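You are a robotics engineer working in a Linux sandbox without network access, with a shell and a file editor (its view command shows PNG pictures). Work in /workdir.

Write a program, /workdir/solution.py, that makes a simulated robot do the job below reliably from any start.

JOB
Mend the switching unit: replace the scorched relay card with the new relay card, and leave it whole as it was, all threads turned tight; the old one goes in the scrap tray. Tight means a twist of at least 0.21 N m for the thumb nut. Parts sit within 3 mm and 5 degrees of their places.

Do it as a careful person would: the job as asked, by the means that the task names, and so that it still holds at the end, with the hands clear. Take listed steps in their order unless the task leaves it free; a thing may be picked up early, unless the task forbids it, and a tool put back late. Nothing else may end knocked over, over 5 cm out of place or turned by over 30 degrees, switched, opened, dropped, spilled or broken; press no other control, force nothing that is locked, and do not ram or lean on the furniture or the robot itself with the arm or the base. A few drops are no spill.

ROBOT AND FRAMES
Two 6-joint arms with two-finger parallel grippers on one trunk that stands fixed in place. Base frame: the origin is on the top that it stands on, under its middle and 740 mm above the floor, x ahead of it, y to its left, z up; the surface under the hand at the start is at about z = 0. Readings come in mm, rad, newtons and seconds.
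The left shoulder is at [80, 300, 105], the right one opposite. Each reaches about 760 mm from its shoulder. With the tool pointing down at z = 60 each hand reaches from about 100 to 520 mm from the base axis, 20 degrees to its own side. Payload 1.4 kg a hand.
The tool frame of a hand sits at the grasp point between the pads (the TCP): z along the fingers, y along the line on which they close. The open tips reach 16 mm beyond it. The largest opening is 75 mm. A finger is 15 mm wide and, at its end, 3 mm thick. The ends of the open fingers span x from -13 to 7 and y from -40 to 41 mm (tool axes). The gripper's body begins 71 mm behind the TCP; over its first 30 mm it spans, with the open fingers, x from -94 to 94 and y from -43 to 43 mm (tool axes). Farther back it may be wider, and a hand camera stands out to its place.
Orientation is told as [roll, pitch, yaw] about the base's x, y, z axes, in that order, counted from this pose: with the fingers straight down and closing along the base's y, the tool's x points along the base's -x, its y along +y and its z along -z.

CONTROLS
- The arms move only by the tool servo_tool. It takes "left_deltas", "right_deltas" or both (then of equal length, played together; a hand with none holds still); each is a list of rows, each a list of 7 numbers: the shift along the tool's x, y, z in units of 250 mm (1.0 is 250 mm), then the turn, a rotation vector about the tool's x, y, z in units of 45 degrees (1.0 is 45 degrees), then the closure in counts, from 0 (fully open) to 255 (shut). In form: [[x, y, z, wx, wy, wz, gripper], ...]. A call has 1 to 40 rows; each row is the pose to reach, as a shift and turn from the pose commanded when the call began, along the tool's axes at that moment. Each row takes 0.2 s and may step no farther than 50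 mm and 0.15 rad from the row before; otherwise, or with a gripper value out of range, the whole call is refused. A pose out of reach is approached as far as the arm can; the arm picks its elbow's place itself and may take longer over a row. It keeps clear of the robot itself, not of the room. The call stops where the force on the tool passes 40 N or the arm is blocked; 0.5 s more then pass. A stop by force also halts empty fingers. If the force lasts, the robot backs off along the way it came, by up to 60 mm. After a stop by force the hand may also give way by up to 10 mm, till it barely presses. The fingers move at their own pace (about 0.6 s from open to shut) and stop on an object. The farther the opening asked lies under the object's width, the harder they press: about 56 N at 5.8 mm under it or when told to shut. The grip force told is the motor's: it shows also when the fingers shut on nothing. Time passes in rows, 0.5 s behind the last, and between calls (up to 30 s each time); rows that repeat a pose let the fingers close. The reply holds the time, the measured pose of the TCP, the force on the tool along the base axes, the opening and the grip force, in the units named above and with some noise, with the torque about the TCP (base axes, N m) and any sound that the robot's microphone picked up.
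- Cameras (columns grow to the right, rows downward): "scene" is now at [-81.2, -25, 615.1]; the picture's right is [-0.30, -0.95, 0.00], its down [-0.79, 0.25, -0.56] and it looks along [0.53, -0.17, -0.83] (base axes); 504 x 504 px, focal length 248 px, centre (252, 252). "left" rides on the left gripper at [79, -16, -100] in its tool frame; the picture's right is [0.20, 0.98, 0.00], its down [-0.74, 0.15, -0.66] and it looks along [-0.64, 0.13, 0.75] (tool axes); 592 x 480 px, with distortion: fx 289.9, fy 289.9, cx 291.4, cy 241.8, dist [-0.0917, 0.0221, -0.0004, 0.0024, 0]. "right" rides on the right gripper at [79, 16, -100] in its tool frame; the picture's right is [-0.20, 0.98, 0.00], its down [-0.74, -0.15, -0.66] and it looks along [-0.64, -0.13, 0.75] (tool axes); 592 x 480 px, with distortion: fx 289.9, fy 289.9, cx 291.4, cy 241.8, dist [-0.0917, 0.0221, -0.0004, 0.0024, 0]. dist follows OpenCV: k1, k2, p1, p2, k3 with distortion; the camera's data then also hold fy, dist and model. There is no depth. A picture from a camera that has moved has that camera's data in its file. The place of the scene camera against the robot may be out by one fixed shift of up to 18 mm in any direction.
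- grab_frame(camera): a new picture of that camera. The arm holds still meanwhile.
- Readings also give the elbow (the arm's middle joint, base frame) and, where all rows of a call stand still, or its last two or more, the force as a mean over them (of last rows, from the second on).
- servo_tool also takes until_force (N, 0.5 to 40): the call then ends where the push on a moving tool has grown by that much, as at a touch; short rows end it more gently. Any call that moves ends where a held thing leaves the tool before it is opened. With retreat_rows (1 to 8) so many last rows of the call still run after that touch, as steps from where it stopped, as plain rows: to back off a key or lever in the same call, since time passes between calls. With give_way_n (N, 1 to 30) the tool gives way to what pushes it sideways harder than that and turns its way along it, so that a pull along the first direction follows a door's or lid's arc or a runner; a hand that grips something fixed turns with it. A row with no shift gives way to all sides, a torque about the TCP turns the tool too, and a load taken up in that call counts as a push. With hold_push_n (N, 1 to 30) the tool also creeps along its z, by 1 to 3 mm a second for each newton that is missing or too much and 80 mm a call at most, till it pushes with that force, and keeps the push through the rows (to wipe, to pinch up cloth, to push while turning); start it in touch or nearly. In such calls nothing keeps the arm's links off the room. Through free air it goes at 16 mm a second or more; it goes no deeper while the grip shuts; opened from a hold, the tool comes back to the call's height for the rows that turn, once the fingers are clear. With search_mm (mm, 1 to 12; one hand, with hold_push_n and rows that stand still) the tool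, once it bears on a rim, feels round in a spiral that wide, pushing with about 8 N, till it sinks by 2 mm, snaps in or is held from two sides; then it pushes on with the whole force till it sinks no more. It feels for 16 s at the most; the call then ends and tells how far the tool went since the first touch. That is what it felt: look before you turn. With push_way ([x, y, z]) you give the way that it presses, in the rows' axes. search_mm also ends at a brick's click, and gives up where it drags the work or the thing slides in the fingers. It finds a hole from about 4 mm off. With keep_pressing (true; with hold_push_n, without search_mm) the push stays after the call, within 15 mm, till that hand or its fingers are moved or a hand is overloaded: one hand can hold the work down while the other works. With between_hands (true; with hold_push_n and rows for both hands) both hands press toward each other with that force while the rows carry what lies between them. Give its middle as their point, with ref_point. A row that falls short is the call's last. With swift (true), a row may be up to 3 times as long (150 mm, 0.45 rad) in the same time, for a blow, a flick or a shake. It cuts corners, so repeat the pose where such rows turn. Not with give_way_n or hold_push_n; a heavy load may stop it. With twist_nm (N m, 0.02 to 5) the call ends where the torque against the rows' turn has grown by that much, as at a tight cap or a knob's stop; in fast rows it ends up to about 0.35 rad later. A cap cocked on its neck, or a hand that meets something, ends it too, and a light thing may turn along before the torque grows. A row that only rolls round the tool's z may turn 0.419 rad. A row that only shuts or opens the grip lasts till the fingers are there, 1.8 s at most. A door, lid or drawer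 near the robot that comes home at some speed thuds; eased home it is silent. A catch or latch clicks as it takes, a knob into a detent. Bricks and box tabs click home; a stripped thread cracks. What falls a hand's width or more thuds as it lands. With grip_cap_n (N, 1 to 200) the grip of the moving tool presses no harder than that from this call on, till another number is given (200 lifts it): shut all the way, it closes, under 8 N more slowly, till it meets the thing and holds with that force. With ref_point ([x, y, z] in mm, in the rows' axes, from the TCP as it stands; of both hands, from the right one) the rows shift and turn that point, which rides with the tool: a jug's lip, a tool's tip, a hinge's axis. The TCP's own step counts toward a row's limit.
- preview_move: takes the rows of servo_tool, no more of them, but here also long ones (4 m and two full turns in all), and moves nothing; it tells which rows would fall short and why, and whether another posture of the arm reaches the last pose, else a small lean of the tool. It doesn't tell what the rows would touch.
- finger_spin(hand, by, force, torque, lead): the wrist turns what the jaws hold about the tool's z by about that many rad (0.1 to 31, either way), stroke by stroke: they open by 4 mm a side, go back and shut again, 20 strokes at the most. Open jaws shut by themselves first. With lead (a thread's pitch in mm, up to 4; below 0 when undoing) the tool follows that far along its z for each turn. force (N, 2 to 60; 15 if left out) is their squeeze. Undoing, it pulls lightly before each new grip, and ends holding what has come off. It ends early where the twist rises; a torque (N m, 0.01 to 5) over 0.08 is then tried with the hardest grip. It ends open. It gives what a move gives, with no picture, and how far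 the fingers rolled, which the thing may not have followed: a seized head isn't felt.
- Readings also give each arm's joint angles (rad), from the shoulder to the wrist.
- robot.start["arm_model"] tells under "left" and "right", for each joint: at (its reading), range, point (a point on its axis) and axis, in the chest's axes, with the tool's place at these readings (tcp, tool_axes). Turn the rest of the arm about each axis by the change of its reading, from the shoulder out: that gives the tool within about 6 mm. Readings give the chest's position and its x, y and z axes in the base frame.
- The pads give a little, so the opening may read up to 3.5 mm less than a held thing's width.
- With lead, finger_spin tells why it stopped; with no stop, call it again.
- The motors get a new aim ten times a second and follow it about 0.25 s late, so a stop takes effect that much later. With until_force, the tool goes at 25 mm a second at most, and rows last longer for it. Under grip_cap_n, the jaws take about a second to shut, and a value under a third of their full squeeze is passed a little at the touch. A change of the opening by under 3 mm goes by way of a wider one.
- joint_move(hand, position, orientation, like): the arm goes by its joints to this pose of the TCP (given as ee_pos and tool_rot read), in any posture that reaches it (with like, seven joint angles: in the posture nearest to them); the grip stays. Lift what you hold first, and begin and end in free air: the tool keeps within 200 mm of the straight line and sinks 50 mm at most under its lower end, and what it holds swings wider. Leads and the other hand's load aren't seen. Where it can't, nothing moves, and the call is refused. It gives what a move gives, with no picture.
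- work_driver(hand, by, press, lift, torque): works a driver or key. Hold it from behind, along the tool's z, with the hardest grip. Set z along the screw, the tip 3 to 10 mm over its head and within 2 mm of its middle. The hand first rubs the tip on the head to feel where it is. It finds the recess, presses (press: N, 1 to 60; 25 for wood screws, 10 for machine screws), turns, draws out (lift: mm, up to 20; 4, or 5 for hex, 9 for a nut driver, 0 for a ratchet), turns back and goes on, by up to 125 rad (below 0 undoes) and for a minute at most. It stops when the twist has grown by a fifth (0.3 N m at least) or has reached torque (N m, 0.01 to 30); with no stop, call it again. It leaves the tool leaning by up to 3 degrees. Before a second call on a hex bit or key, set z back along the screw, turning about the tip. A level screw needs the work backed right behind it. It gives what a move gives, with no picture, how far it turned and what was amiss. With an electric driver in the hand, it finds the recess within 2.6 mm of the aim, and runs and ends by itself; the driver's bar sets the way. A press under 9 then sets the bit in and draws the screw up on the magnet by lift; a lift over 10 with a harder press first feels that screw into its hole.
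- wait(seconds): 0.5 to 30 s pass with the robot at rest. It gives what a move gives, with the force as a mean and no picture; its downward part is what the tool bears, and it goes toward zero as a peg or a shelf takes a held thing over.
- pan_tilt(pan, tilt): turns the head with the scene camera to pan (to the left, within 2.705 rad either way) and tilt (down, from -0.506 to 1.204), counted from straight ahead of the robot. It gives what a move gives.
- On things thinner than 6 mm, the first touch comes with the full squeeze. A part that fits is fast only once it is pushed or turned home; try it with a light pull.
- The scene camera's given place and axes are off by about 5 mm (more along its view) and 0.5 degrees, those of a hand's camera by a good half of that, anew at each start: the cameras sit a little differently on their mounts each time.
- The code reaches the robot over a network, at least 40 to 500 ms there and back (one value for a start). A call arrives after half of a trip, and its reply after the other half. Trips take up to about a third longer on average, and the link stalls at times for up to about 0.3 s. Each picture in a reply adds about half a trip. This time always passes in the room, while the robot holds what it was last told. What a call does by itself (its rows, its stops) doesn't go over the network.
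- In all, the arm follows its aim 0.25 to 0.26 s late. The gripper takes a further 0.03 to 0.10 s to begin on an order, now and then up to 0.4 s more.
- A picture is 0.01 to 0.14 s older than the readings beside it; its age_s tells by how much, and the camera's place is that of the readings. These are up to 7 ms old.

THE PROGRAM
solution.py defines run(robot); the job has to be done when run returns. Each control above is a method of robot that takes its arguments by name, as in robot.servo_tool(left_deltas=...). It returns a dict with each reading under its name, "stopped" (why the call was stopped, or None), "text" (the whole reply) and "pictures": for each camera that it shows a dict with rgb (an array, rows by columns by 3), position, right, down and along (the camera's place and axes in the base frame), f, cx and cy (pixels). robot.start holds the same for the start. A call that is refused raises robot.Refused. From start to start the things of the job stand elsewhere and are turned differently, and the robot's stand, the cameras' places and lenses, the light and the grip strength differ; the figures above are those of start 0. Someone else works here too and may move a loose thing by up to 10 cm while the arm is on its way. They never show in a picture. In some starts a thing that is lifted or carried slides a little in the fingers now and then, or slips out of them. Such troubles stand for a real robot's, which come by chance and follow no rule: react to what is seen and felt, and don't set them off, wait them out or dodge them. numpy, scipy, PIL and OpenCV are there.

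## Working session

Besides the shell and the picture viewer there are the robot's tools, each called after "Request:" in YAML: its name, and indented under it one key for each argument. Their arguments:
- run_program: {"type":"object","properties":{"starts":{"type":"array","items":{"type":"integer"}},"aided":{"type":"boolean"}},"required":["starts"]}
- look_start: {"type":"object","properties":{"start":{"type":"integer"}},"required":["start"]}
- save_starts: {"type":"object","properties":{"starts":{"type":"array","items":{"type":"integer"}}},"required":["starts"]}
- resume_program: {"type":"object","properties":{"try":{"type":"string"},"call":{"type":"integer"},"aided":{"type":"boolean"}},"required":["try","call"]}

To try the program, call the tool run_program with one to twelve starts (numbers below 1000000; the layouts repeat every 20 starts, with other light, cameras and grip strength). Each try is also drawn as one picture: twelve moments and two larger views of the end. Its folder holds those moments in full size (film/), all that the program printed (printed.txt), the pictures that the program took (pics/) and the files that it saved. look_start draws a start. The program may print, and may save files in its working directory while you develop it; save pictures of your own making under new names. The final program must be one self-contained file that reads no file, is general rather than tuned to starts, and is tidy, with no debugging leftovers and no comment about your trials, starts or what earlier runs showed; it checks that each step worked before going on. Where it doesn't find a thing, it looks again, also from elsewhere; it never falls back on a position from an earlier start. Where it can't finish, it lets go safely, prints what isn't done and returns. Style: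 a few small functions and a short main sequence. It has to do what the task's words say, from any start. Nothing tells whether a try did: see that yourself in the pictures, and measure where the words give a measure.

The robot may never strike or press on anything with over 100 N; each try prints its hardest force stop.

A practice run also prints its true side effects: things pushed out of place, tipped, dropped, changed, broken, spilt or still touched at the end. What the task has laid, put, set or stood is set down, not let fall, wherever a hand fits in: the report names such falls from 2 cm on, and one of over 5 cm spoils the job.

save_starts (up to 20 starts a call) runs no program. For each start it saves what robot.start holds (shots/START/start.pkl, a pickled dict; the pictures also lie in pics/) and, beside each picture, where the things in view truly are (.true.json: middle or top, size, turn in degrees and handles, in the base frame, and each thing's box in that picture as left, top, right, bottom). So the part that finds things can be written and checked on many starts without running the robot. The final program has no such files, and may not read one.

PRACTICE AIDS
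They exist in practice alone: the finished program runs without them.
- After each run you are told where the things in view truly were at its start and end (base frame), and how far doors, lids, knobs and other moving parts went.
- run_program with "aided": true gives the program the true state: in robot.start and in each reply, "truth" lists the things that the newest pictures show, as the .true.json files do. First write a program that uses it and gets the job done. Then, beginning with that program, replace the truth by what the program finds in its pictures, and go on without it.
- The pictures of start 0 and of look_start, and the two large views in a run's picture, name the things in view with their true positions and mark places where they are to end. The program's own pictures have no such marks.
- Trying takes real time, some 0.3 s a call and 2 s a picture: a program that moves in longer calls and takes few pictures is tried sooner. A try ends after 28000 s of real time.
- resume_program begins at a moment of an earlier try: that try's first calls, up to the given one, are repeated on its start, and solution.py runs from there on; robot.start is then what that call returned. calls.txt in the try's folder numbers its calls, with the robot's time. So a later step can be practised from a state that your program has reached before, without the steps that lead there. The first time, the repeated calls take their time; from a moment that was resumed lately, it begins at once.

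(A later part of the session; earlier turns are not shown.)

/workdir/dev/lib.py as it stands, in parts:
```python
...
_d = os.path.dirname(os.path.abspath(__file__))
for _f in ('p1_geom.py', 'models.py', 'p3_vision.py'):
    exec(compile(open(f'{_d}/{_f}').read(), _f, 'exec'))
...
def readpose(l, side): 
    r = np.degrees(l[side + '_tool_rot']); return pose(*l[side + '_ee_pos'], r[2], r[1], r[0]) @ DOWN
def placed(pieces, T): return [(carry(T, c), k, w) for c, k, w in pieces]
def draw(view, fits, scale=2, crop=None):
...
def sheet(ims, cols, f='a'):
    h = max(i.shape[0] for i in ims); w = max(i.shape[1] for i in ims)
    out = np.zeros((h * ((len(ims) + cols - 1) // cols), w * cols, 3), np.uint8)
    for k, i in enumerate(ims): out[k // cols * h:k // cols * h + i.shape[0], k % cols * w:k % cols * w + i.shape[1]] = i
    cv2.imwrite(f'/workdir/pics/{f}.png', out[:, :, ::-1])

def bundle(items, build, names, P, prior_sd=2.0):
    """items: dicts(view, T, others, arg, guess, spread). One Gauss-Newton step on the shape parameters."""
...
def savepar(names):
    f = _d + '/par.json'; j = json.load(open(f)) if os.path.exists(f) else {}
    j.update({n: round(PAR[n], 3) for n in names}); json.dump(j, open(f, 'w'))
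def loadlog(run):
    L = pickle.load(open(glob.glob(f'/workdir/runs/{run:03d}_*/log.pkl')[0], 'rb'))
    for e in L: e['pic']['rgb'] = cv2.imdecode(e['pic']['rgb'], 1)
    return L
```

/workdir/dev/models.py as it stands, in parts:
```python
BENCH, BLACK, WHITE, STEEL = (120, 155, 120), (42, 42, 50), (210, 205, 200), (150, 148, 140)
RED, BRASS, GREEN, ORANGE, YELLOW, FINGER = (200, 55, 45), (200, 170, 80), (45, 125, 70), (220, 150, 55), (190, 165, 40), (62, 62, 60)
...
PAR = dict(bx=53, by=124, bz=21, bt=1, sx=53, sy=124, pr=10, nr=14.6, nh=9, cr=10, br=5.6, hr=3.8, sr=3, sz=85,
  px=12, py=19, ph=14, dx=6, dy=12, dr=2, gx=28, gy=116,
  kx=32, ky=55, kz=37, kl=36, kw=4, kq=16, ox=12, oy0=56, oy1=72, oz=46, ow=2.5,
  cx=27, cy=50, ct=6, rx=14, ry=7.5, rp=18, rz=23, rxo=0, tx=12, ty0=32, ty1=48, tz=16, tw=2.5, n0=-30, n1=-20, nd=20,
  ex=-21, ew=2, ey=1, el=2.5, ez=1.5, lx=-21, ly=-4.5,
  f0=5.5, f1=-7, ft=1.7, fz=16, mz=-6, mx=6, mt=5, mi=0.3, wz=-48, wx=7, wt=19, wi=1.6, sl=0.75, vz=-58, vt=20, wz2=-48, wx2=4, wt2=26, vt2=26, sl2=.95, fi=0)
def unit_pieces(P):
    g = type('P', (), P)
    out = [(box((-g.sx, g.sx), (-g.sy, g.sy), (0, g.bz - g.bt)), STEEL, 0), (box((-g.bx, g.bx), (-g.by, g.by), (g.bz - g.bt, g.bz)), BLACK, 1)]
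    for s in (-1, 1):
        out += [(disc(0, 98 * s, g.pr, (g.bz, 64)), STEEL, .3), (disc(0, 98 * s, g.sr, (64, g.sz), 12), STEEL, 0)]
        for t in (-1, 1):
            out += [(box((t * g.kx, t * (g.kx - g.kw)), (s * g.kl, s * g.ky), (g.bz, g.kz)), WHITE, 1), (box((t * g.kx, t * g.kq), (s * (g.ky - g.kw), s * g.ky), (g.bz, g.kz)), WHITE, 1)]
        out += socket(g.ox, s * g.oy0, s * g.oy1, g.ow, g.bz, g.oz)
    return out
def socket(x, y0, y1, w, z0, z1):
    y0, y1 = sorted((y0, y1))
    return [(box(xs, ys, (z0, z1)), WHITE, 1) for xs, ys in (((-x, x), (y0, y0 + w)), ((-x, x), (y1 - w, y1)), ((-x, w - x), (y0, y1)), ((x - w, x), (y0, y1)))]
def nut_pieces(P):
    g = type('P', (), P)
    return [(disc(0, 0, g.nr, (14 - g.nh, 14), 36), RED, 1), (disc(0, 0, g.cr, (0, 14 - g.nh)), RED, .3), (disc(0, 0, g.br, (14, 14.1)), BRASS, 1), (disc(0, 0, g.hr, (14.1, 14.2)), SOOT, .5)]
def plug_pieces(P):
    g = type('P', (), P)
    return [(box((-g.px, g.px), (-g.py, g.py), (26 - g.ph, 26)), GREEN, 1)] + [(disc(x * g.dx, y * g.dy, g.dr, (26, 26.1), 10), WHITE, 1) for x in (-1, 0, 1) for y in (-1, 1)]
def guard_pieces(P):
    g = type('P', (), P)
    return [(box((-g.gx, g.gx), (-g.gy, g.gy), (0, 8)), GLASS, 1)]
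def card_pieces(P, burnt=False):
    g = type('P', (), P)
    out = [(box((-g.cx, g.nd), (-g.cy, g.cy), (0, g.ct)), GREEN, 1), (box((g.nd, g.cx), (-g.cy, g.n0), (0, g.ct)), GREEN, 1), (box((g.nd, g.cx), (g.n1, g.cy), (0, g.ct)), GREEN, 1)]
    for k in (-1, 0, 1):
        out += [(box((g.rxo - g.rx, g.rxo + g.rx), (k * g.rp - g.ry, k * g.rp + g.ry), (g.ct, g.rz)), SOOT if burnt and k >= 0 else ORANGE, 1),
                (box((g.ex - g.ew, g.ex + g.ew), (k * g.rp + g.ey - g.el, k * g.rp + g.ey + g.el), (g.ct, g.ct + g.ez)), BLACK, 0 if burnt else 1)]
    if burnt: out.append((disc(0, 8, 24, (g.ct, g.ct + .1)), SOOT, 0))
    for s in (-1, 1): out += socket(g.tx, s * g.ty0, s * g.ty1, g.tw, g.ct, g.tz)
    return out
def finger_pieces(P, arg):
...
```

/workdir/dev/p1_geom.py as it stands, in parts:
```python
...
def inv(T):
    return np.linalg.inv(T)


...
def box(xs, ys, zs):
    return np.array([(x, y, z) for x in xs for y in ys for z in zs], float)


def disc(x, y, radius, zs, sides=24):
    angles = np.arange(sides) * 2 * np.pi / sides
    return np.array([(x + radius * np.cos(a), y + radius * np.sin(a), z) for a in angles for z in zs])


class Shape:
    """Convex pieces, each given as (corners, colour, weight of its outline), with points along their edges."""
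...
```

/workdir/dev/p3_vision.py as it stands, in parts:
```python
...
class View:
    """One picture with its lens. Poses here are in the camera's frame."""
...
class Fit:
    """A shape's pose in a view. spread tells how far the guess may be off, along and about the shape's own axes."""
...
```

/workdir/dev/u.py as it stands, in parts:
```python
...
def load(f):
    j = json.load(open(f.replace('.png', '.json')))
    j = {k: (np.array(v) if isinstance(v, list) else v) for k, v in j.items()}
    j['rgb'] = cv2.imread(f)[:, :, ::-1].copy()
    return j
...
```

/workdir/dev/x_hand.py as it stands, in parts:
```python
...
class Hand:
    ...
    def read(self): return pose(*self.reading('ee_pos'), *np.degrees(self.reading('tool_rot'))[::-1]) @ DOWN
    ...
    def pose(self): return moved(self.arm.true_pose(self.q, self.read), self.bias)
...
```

View /workdir/pics/b.png

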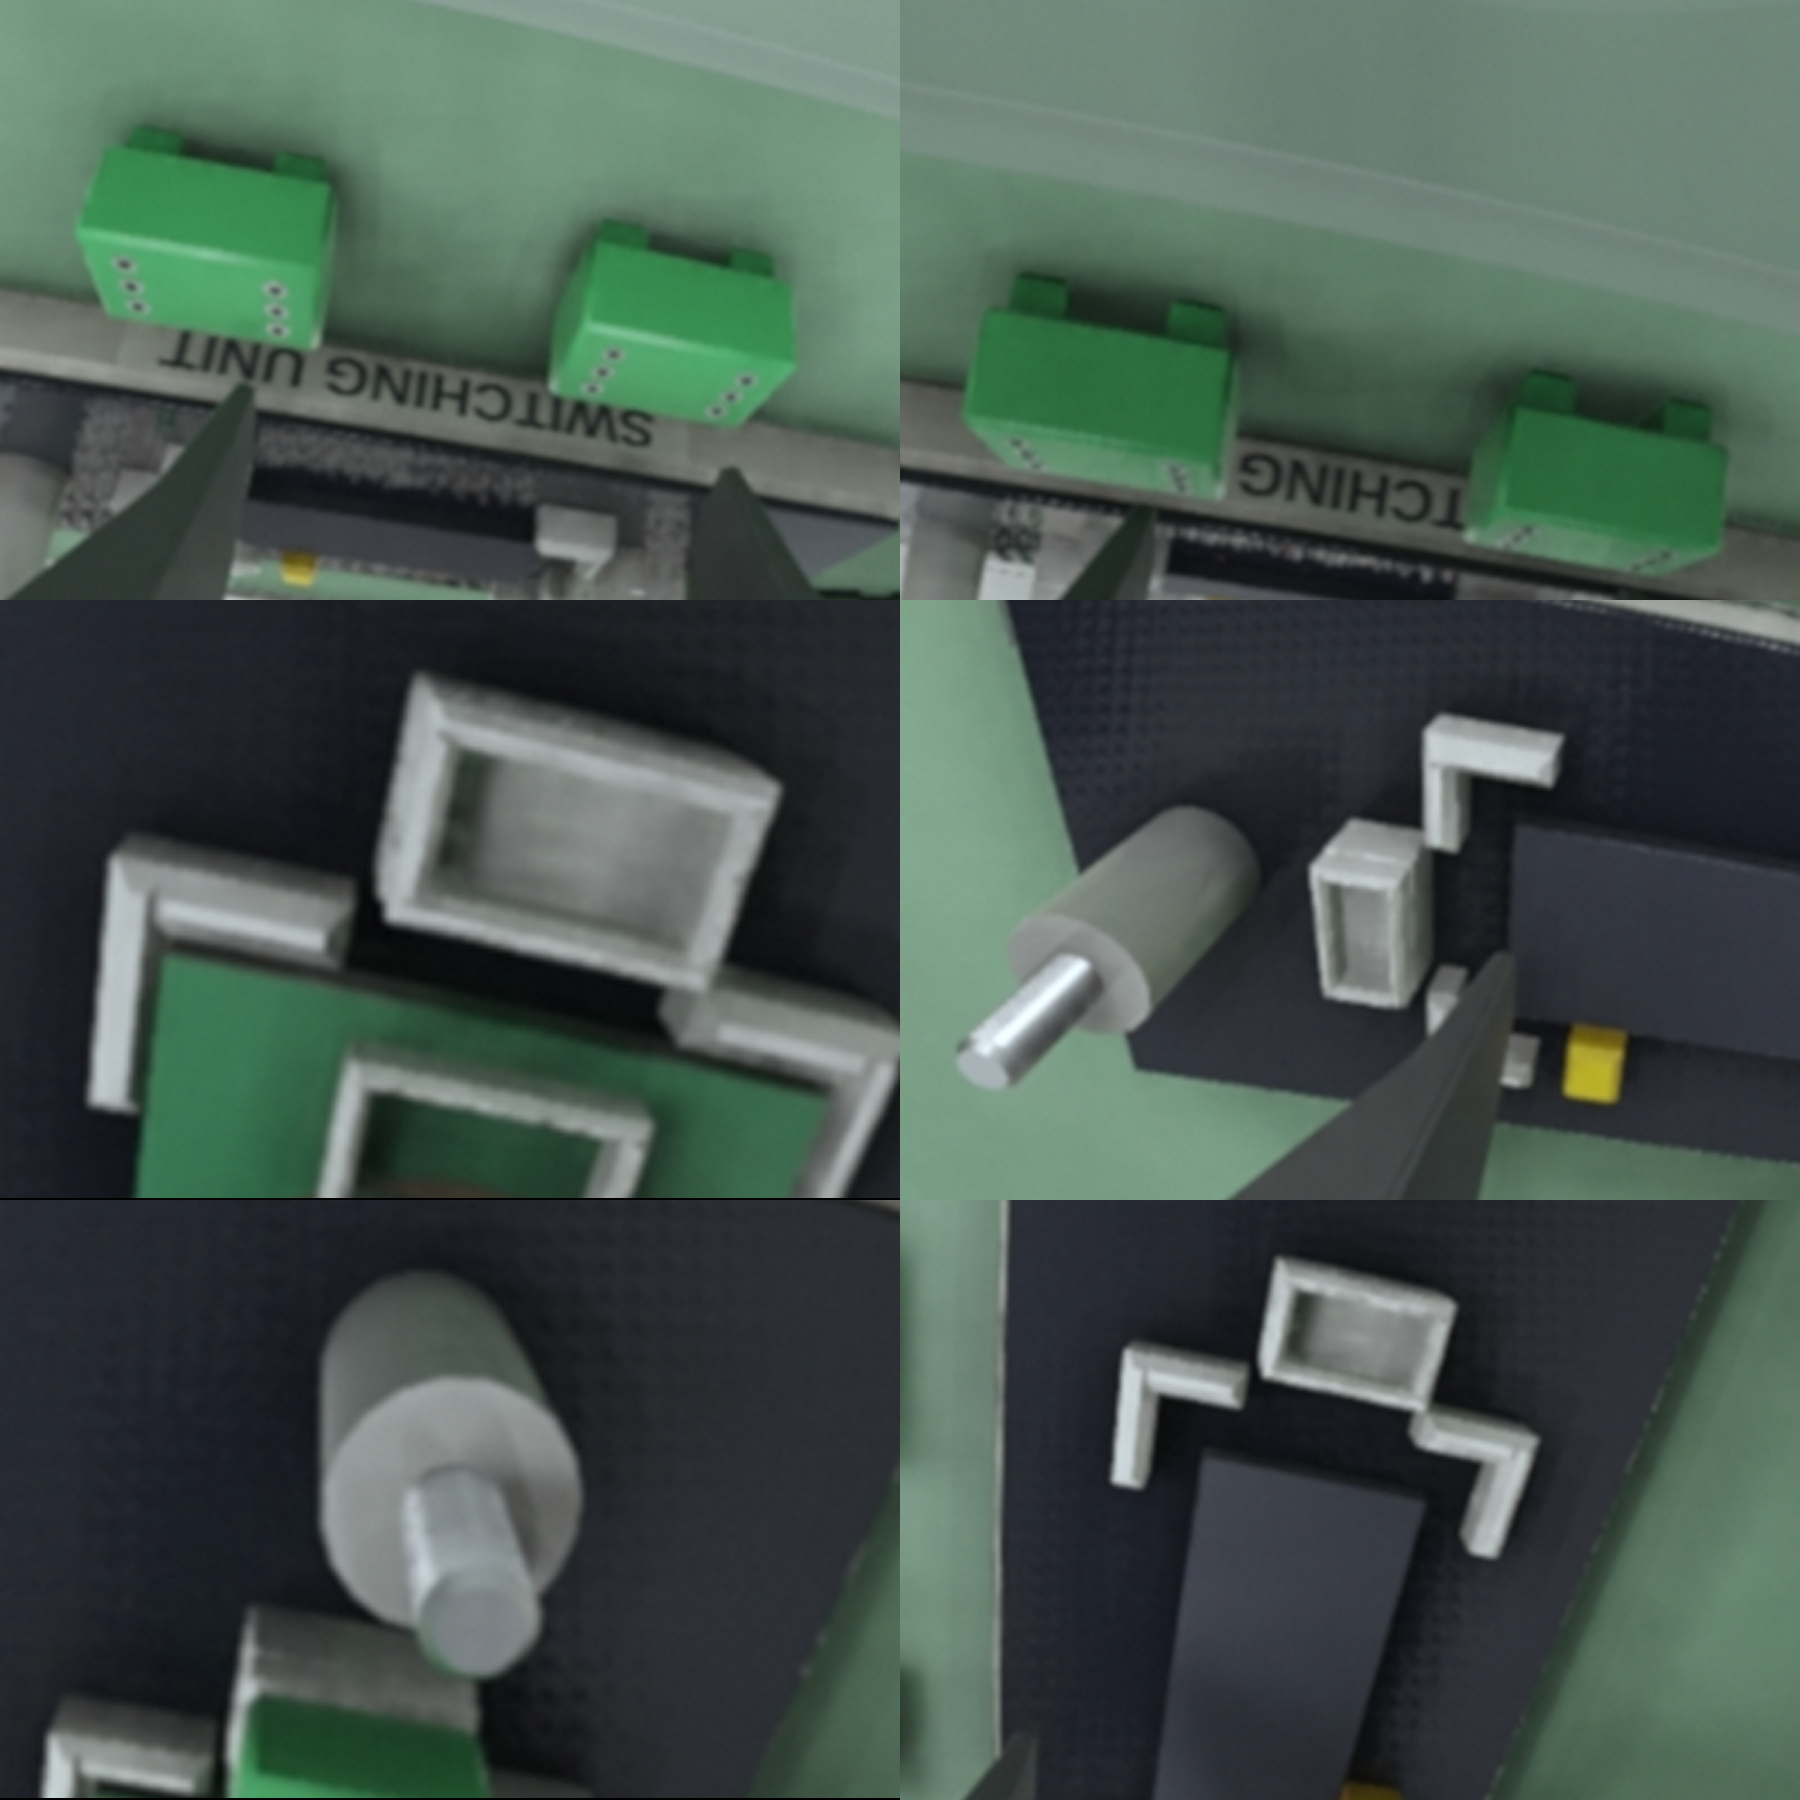

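View /workdir/pics/a.png

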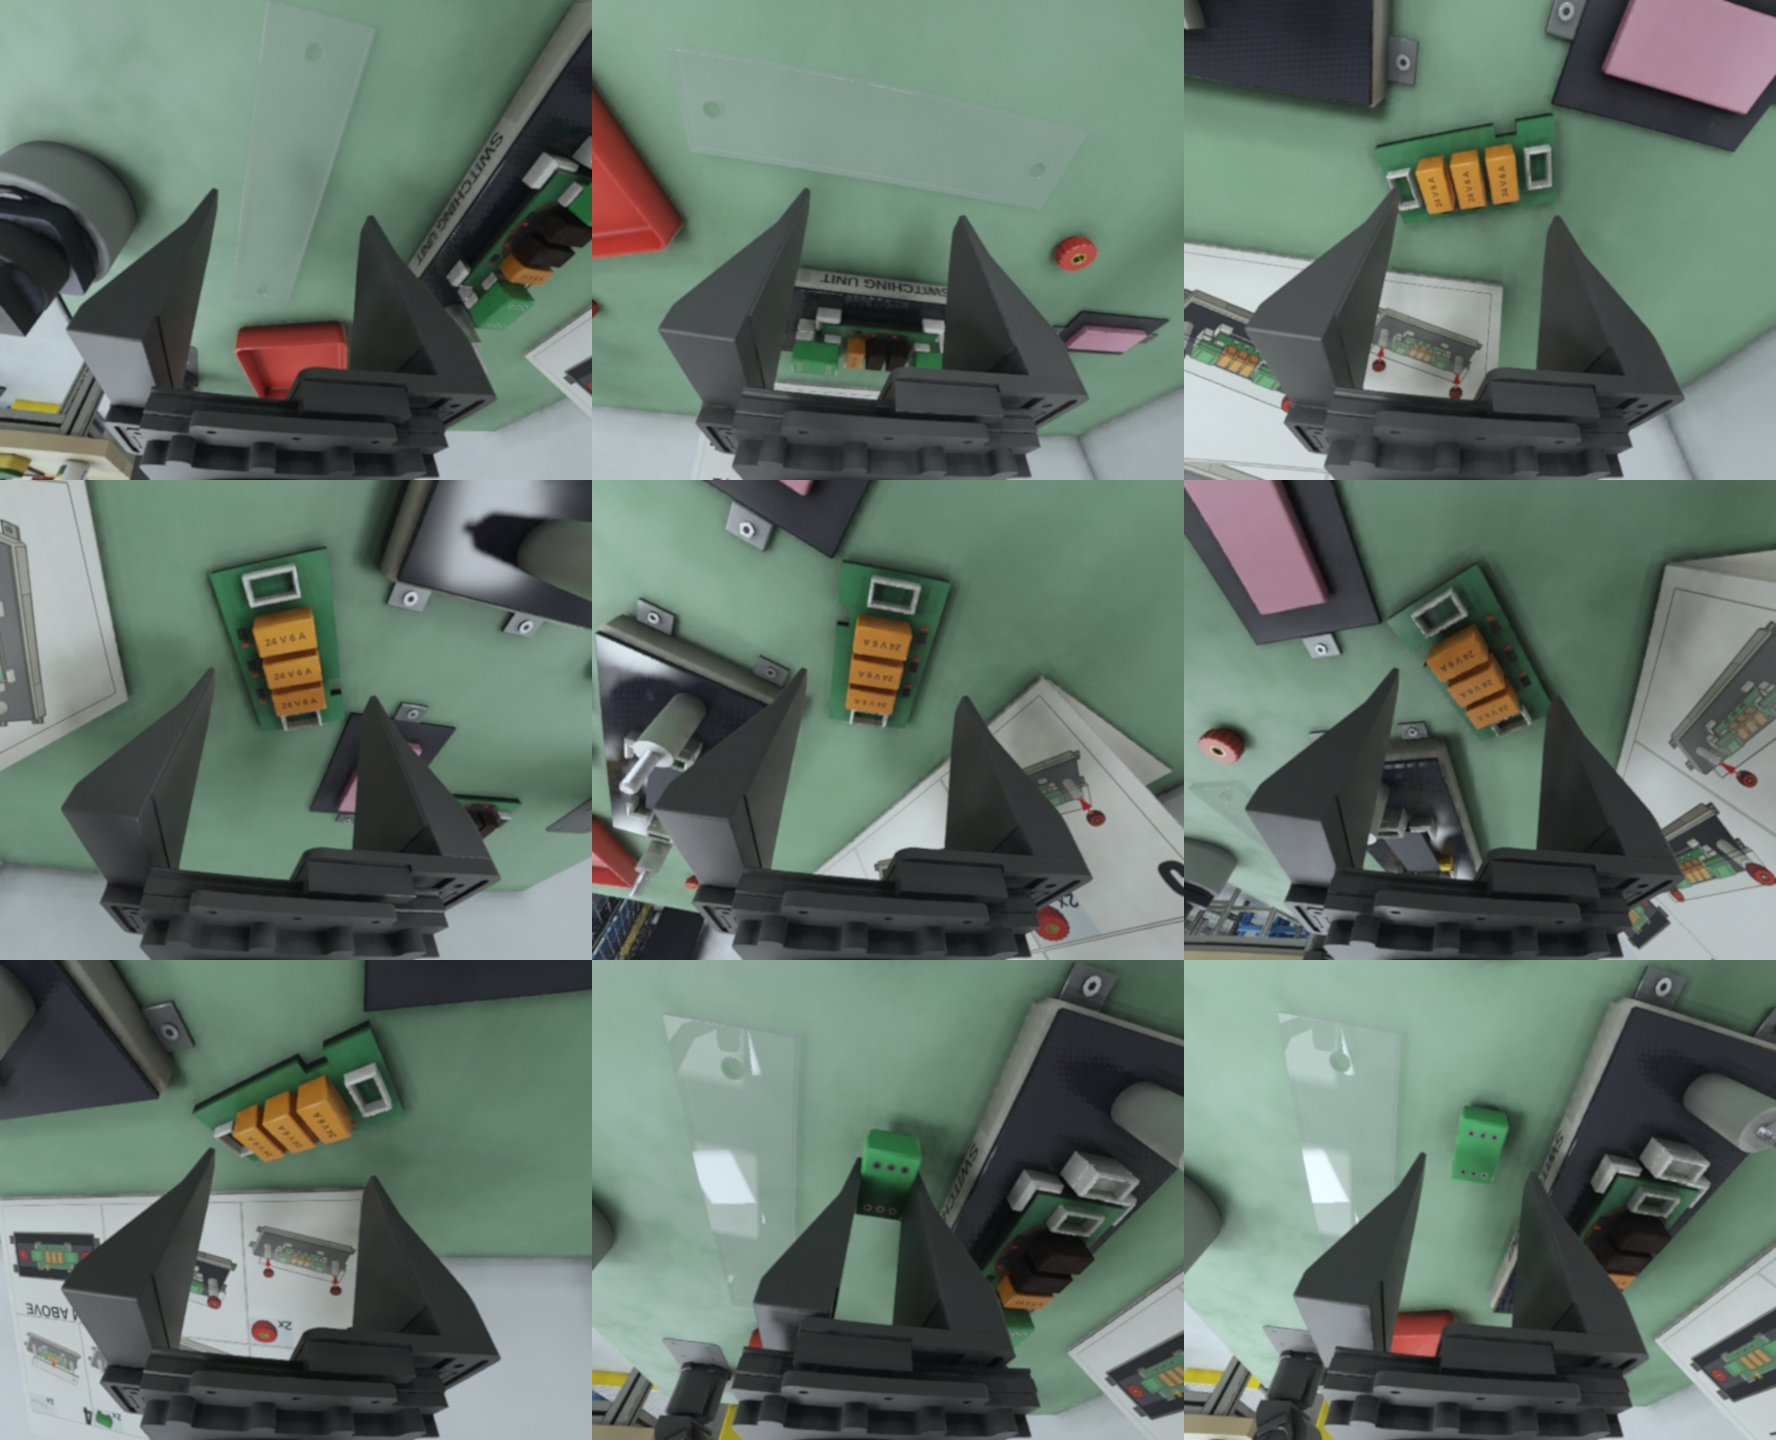

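```bash
cd /workdir/dev; cp models.py models_old.py; cp par.json par_old.json; python3 - <<'E'
s=open('models.py').read()
a=s.index('def unit_pieces'); b=s.index('def socket')
s=s[:a]+'''PAR.update(yx0=19, yx1=27, yy0=-30, yy1=-22, yz=38, sr=4, sz=87, kb=3.7, ghr=5, fx=9, fy=3.5)
def unit_pieces(P):
    g = type('P', (), P)
    out = [(box((-g.sx, g.sx), (-g.sy, g.sy), (0, g.bz - g.bt)), STEEL, 0), (box((-g.bx, g.bx), (-g.by, g.by), (g.bz - g.bt, g.bz)), BLACK, 1),
           (box((g.yx0, g.yx1), (g.yy0, g.yy1), (g.bz, g.yz)), YELLOW, 1)]
    for s in (-1, 1):
        out += [(disc(0, 98 * s, g.pr, (g.bz, 64)), STEEL, .7), (disc(0, 98 * s, g.sr, (64, g.sz), 12), STEEL, .5), (box((-g.ox, g.ox), (s * g.oy0, s * g.oy1), (g.bz, g.oz)), WHITE, 1)]
        for t in (-1, 1):
            out += [(box((t * g.kx, t * (g.kx - g.kw)), (s * g.kl, s * g.ky), (g.bz, g.kz)), WHITE, 1), (box((t * g.kx, t * g.kq), (s * (g.ky - g.kb), s * g.ky), (g.bz, g.kz)), WHITE, 1)]
    return out
'''+s[b:]
s=s.replace('''    out = [(box((-g.cx, g.nd), (-g.cy, g.cy), (0, g.ct)), GREEN, 1), (box((g.nd, g.cx), (-g.cy, g.n0), (0, g.ct)), GREEN, 1), (box((g.nd, g.cx), (g.n1, g.cy), (0, g.ct)), GREEN, 1)]
''','''    out = [(box(xs, ys, zs), colour, 1) for zs, colour in (((0, g.ct - .1), (20, 35, 28)), ((g.ct - .1, g.ct), GREEN))
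           for xs, ys in (((-g.cx, g.nd), (-g.cy, g.cy)), ((g.nd, g.cx), (-g.cy, g.n0)), ((g.nd, g.cx), (g.n1, g.cy)))]
''')
s=s.replace("(26 - g.ph, 26)), GREEN, 1)] +","(26 - g.ph, 26)), GREEN, 1)] + [(box((-g.fx, g.fx), (y - g.fy, y + g.fy), (0, 26 - g.ph)), GREEN, .5) for y in (-12, 12)] +")
open('models.py','w').write(s)
E
cat > t10.py <<'E'
from lib import *
L=loadlog(7)
def whole(P, arg):
    nuts,plugs,card=arg
    out = unit_pieces(P) + (placed(card_pieces(P, True), pose(0, 0, 30)) if card else [])
    for s in nuts: out += placed(nut_pieces(P), pose(0, 98 * s, 72))
    for s in plugs: out += placed(plug_pieces(P), pose(0, 52 * s, 37))
    return out
def build(P,arg):
    if arg=='card': return card_pieces(P)
    if arg=='plug': return plug_pieces(P)
    return whole(P,arg)
G=Shape(guard_pieces(PAR),clear=True)
def fing(e): return Shape(finger_pieces(PAR,(e['last'][e['side']+'_opening'],1 if e['side']=='left' else -1)))
items=[]
def add(i,arg,guard=False):
    e=L[i]; items.append(dict(view=View(e['pic']),T=e['T'],others=[(fing(e),inv(e['mount']))]+([(G,e['T']@pose(0,0,64))] if guard else []),spread=[9,9,9,3,3,3],arg=arg,i=i))
for i in range(35,45): add(i,((),(),False))
for i in range(29,33): add(i,((),(),True))
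for i in (17,18,19): add(i,((),(-1,1),True))
add(24,((),(-1,),True))
O=pickle.load(open('u3.pkl','rb'))
F={k:Shape(finger_pieces(PAR,(75,s))) for k,s in (('left',1),('right',-1))}
items+=[dict(view=View(o['pic']),T=o['T'],others=[(F[o['side']],o['mount']),(G,o['T']@pose(0,0,64))],spread=[9,9,9,3,3,3],arg=((-1,1),(-1,1),True)) for o in O[::2]]
mount=L[44]['mount']; U=pose(338,58,0)
corr=inv(readpose(L[35]['last'],'left'))@U@inv(L[35]['T'])
tr=[t for t in json.load(open('/workdir/shots/2/pics/000_scene.true.json'))] 
print(str(tr)[:100])
j=json.load(open('/workdir/shots/2/pics/000_scene.true.json')); j=j if isinstance(j,list) else j['things']
c=[t for t in j if 'new' in t['name']][0]; print(c)
C=Shape(card_pieces(PAR))
for i in range(47,52):
    e=L[i]; v=View(e['pic']); cam=readpose(e['last'],'left')@corr; oth=[(fing(e),inv(mount))]
    fs=[Fit(v,C,inv(cam)@pose(*c['centre'][:2],0,c['yaw']+k),[8,8,4,2,2,4],oth,3) for k in (0,90,180,270)]
    print([round(f.quality,2) for f in fs]); f=max(fs,key=lambda f:f.quality)
    items.append(dict(view=v,T=f.pose,others=oth,spread=[9,9,9,3,3,3],arg='card',i=i))
names='bx by bz bt pr nr nh cr br hr px py ph dx dy dr kx ky kz kl kw kb kq ox oy0 oy1 oz cx cy ct rx ry rp rz rxo tx ty0 ty1 tz tw yx0 yx1 yy0 yy1 yz sr sz n0 n1 nd ex ew ey el ez'.split()
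for it in range(12):
    for i in items: i['scale']=2 if it<5 else 1
    r=bundle(items,build,names,PAR); PAR.update(sx=PAR['bx']+1,sy=PAR['by']+1)
print(r[:2],{n:round(PAR[n],2) for n in names})
print([round(i['fit'].quality,2) for i in items])
savepar(names+['sx','sy'])
sheet([draw(i['view'],[i['fit']],2,(60,0,510,300)) for i in items if i.get('i') in (39,41,31,19,48,51)],2)
E
time python3 t10.py
```

```text
['time_s', 'things']Traceback (most recent call last):
  File "/workdir/dev/t10.py", line 30, in <module>
    c=[t for t in j if 'new' in t['name']][0]; print(c)
      ~~~~~~~~~~~~~~~~~~~~~~~~~~~~~~~~~~~~^^^
IndexError: list index out of range

real	0m1.115s
user	0m1.146s
sys	0m0.160s
```

View /workdir/pics/a.png

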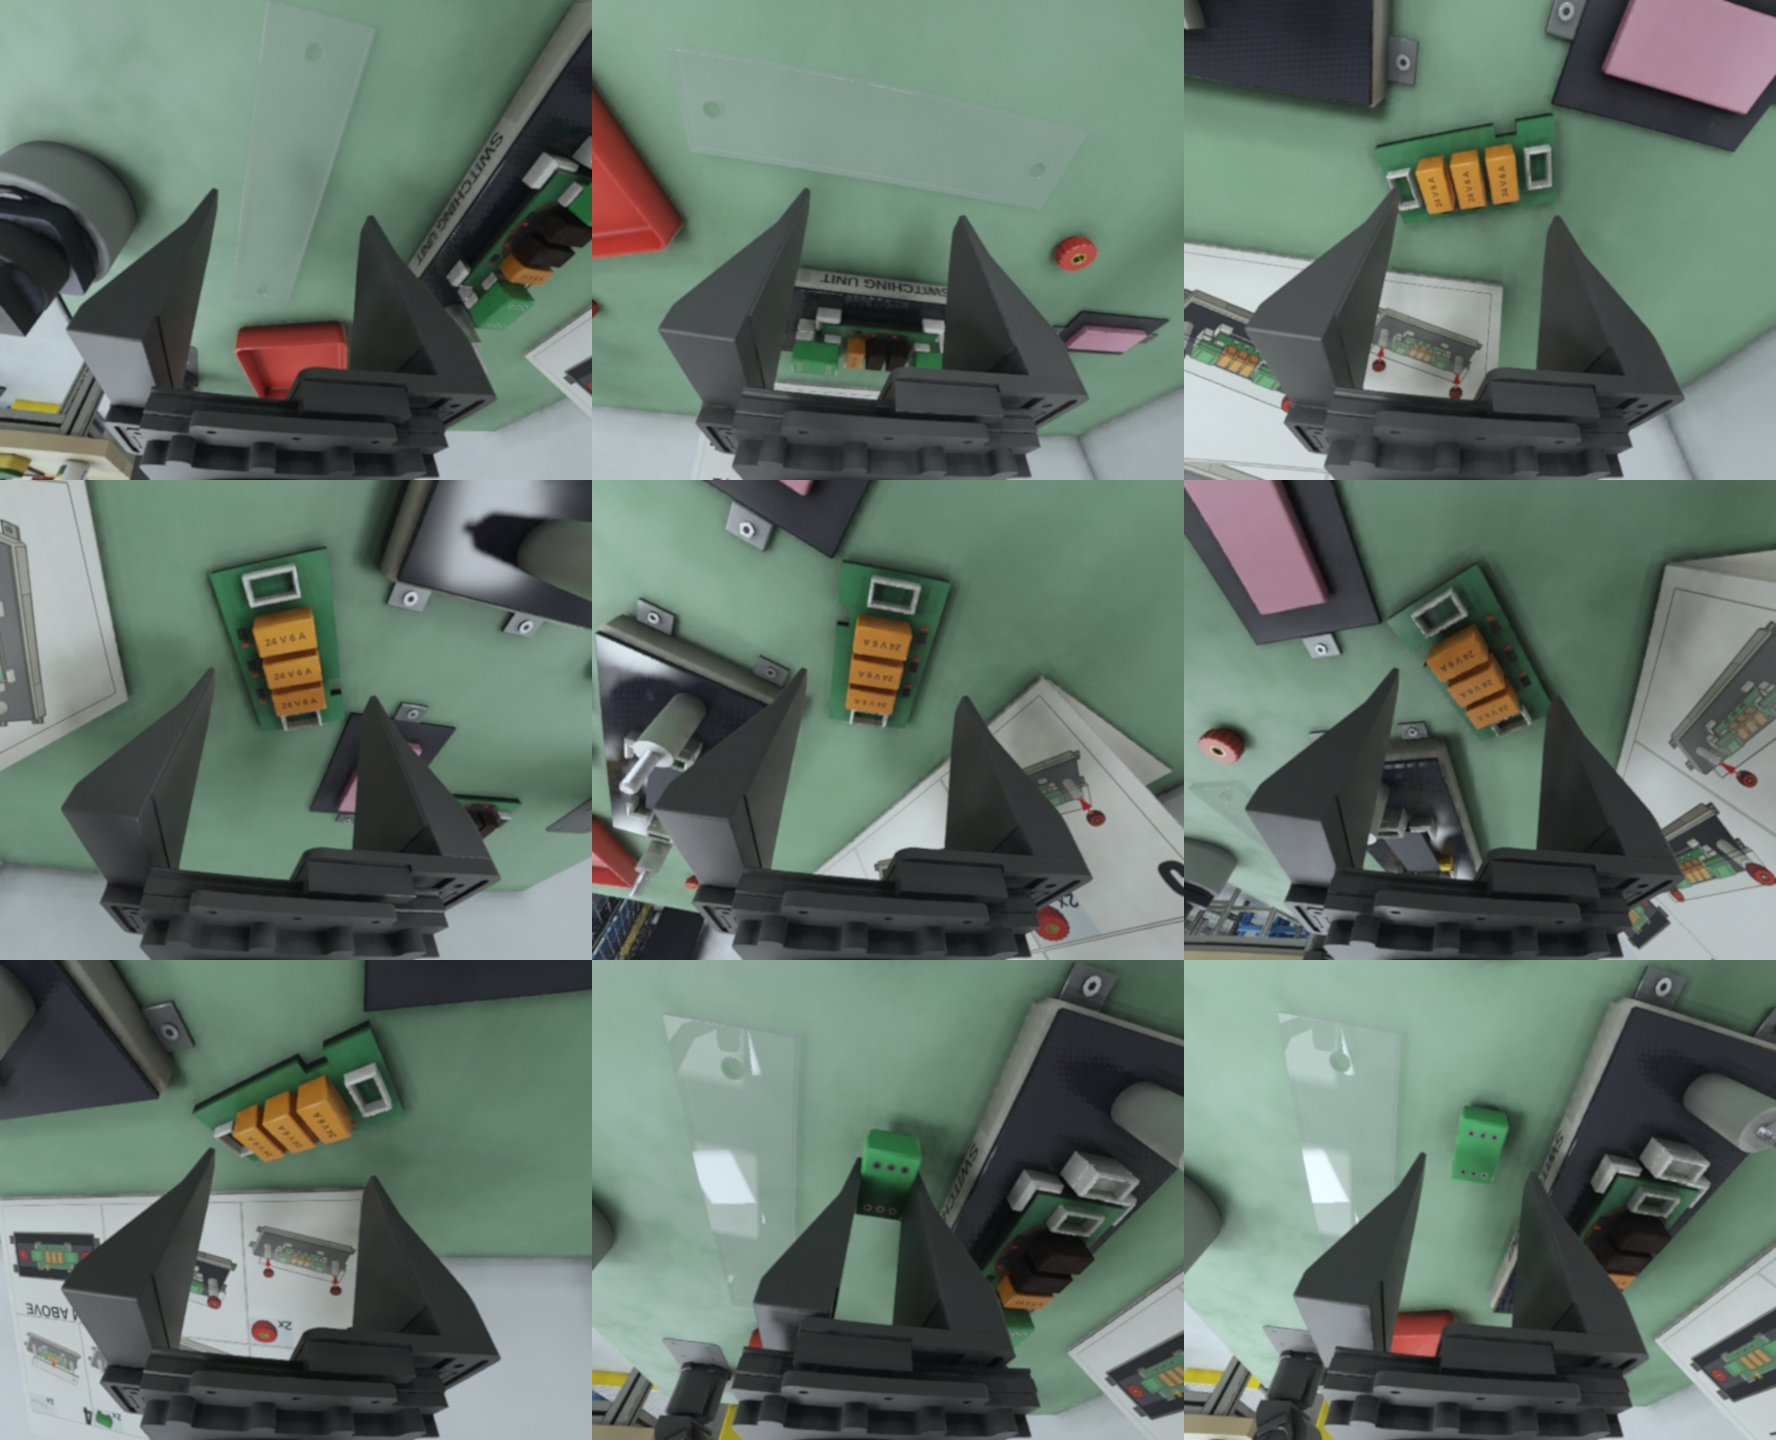

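```bash
cd /workdir/dev; python3 -c "
import json
for t in json.load(open('/workdir/shots/2/pics/000_scene.true.json'))['things']: print(t)"
```

```text
{'name': 'relay card', 'centre': [426.0, 234.0, 11.0], 'size': [100.0, 54.0, 23.0], 'yaw': 112.0, 'tilt': 0, 'foot_top_z': [0.0, 23.0], 'box': [132, 180, 171, 207]}
{'name': 'clear guard', 'centre': [338.0, 58.0, 68.0], 'size': [232.0, 56.0, 8.0], 'yaw': -90.0, 'tilt': 0, 'foot_top_z': [64.0, 72.0], 'box': [164, 185, 258, 211]}
{'name': 'link plug', 'centre': [338.0, 110.0, 50.0], 'size': [38.0, 24.0, 26.0], 'yaw': -90.0, 'tilt': 0, 'foot_top_z': [37.0, 63.0], 'box': [184, 197, 200, 209]}
{'name': 'thumb nut', 'centre': [338.0, 156.0, 79.0], 'size': [30.0, 30.0, 15.0], 'yaw': -90.0, 'tilt': 0, 'foot_top_z': [71.0, 86.0], 'box': [164, 192, 178, 204]}
{'name': 'link plug', 'centre': [338.0, 6.0, 50.0], 'size': [38.0, 24.0, 26.0], 'yaw': -90.0, 'tilt': 0, 'foot_top_z': [37.0, 63.0], 'box': [224, 193, 240, 206]}
{'name': 'thumb nut', 'centre': [338.0, -40.0, 79.0], 'size': [30.0, 30.0, 15.0], 'yaw': -90.0, 'tilt': 0, 'foot_top_z': [71.0, 86.0], 'box': [243, 185, 255, 197]}
{'name': 'scorched relay card', 'centre': [338.0, 58.0, 41.0], 'size': [100.0, 54.0, 23.0], 'yaw': -90.0, 'tilt': 0, 'foot_top_z': [30.0, 53.0], 'box': [194, 196, 232, 216]}
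{'name': 'scrap tray', 'top': [223.0, -201.0, 4.0], 'size': [160.0, 110.0], 'yaw': -72.0}
{'name': 'scrap tray', 'centre': [223.0, -201.0, 15.0], 'size': [170.0, 120.0, 30.0], 'yaw': -72.0, 'tilt': 0, 'foot_top_z': [0.0, 30.0], 'box': [277, 207, 358, 270]}
{'name': 'leaflet', 'centre': [618.0, 71.0, 133.0], 'size': [420.0, 193.0, 265.0], 'yaw': -89.0, 'tilt': 0, 'foot_top_z': [0.0, 265.0], 'box': [102, 34, 276, 171]}
```

```bash
cd /workdir/dev; sed -i "s/'new' in t\['name'\]/t['name']=='relay card'/" t10.py; time python3 t10.py
```

```text
['time_s', 'things']
{'name': 'relay card', 'centre': [426.0, 234.0, 11.0], 'size': [100.0, 54.0, 23.0], 'yaw': 112.0, 'tilt': 0, 'foot_top_z': [0.0, 23.0], 'box': [132, 180, 171, 207]}
[np.float64(0.13), np.float64(0.78), np.float64(0.09), np.float64(0.66)]
[np.float64(0.12), np.float64(0.7), np.float64(0.12), np.float64(0.49)]
[np.float64(0.13), np.float64(0.71), np.float64(0.07), np.float64(0.46)]
[np.float64(0.12), np.float64(0.66), np.float64(0.09), np.float64(0.39)]
[np.float64(0.11), np.float64(0.59), np.float64(0.08), np.float64(0.44)]
(np.float64(0.8268661015523818), 35) {'bx': 52.34, 'by': 122.35, 'bz': 23.79, 'bt': 3.53, 'pr': 9.99, 'nr': 14.31, 'nh': 9.7, 'cr': 10.83, 'br': 5.96, 'hr': 4.25, 'px': 11.54, 'py': 18.47, 'ph': 18.37, 'dx': 6.03, 'dy': 11.99, 'dr': 2.28, 'kx': 32.53, 'ky': 55.44, 'kz': 34.44, 'kl': 36.25, 'kw': 4.43, 'kb': 4.43, 'kq': 14.12, 'ox': 12.28, 'oy0': 57.2, 'oy1': 71.02, 'oz': 43.09, 'cx': 27.43, 'cy': 50.31, 'ct': 6.86, 'rx': 13.96, 'ry': 7.32, 'rp': 19.09, 'rz': 22.38, 'rxo': 1.99, 'tx': 12.0, 'ty0': 33.29, 'ty1': 47.0, 'tz': 13.24, 'tw': 1.77, 'yx0': 22.02, 'yx1': 33.07, 'yy0': -29.15, 'yy1': -19.04, 'yz': 34.48, 'sr': 4.07, 'sz': 84.56, 'n0': -29.91, 'n1': -18.22, 'nd': 20.32, 'ex': -20.38, 'ew':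 2.4, 'ey': 0.42, 'el': 2.89, 'ez': -0.02}
[np.float64(0.97), np.float64(0.88), np.float64(0.81), np.float64(0.81), np.float64(0.79), np.float64(0.98), np.float64(0.94), np.float64(0.97), np.float64(0.95), np.float64(0.9), np.float64(0.88), np.float64(0.88), np.float64(0.73), np.float64(0.81), np.float64(0.91), np.float64(0.75), np.float64(0.74), np.float64(0.75), np.float64(0.8), np.float64(0.84), np.float64(0.69), np.float64(0.71), np.float64(0.71), np.float64(0.76), np.float64(0.69), np.float64(0.72), np.float64(0.85), np.float64(0.87), np.float64(0.9), np.float64(0.81), np.float64(0.93), np.float64(0.87), np.float64(0.82), np.float64(0.76), np.float64(0.74)]
real	0m56.157s
user	1m41.184s
sys	0m3.484s
```

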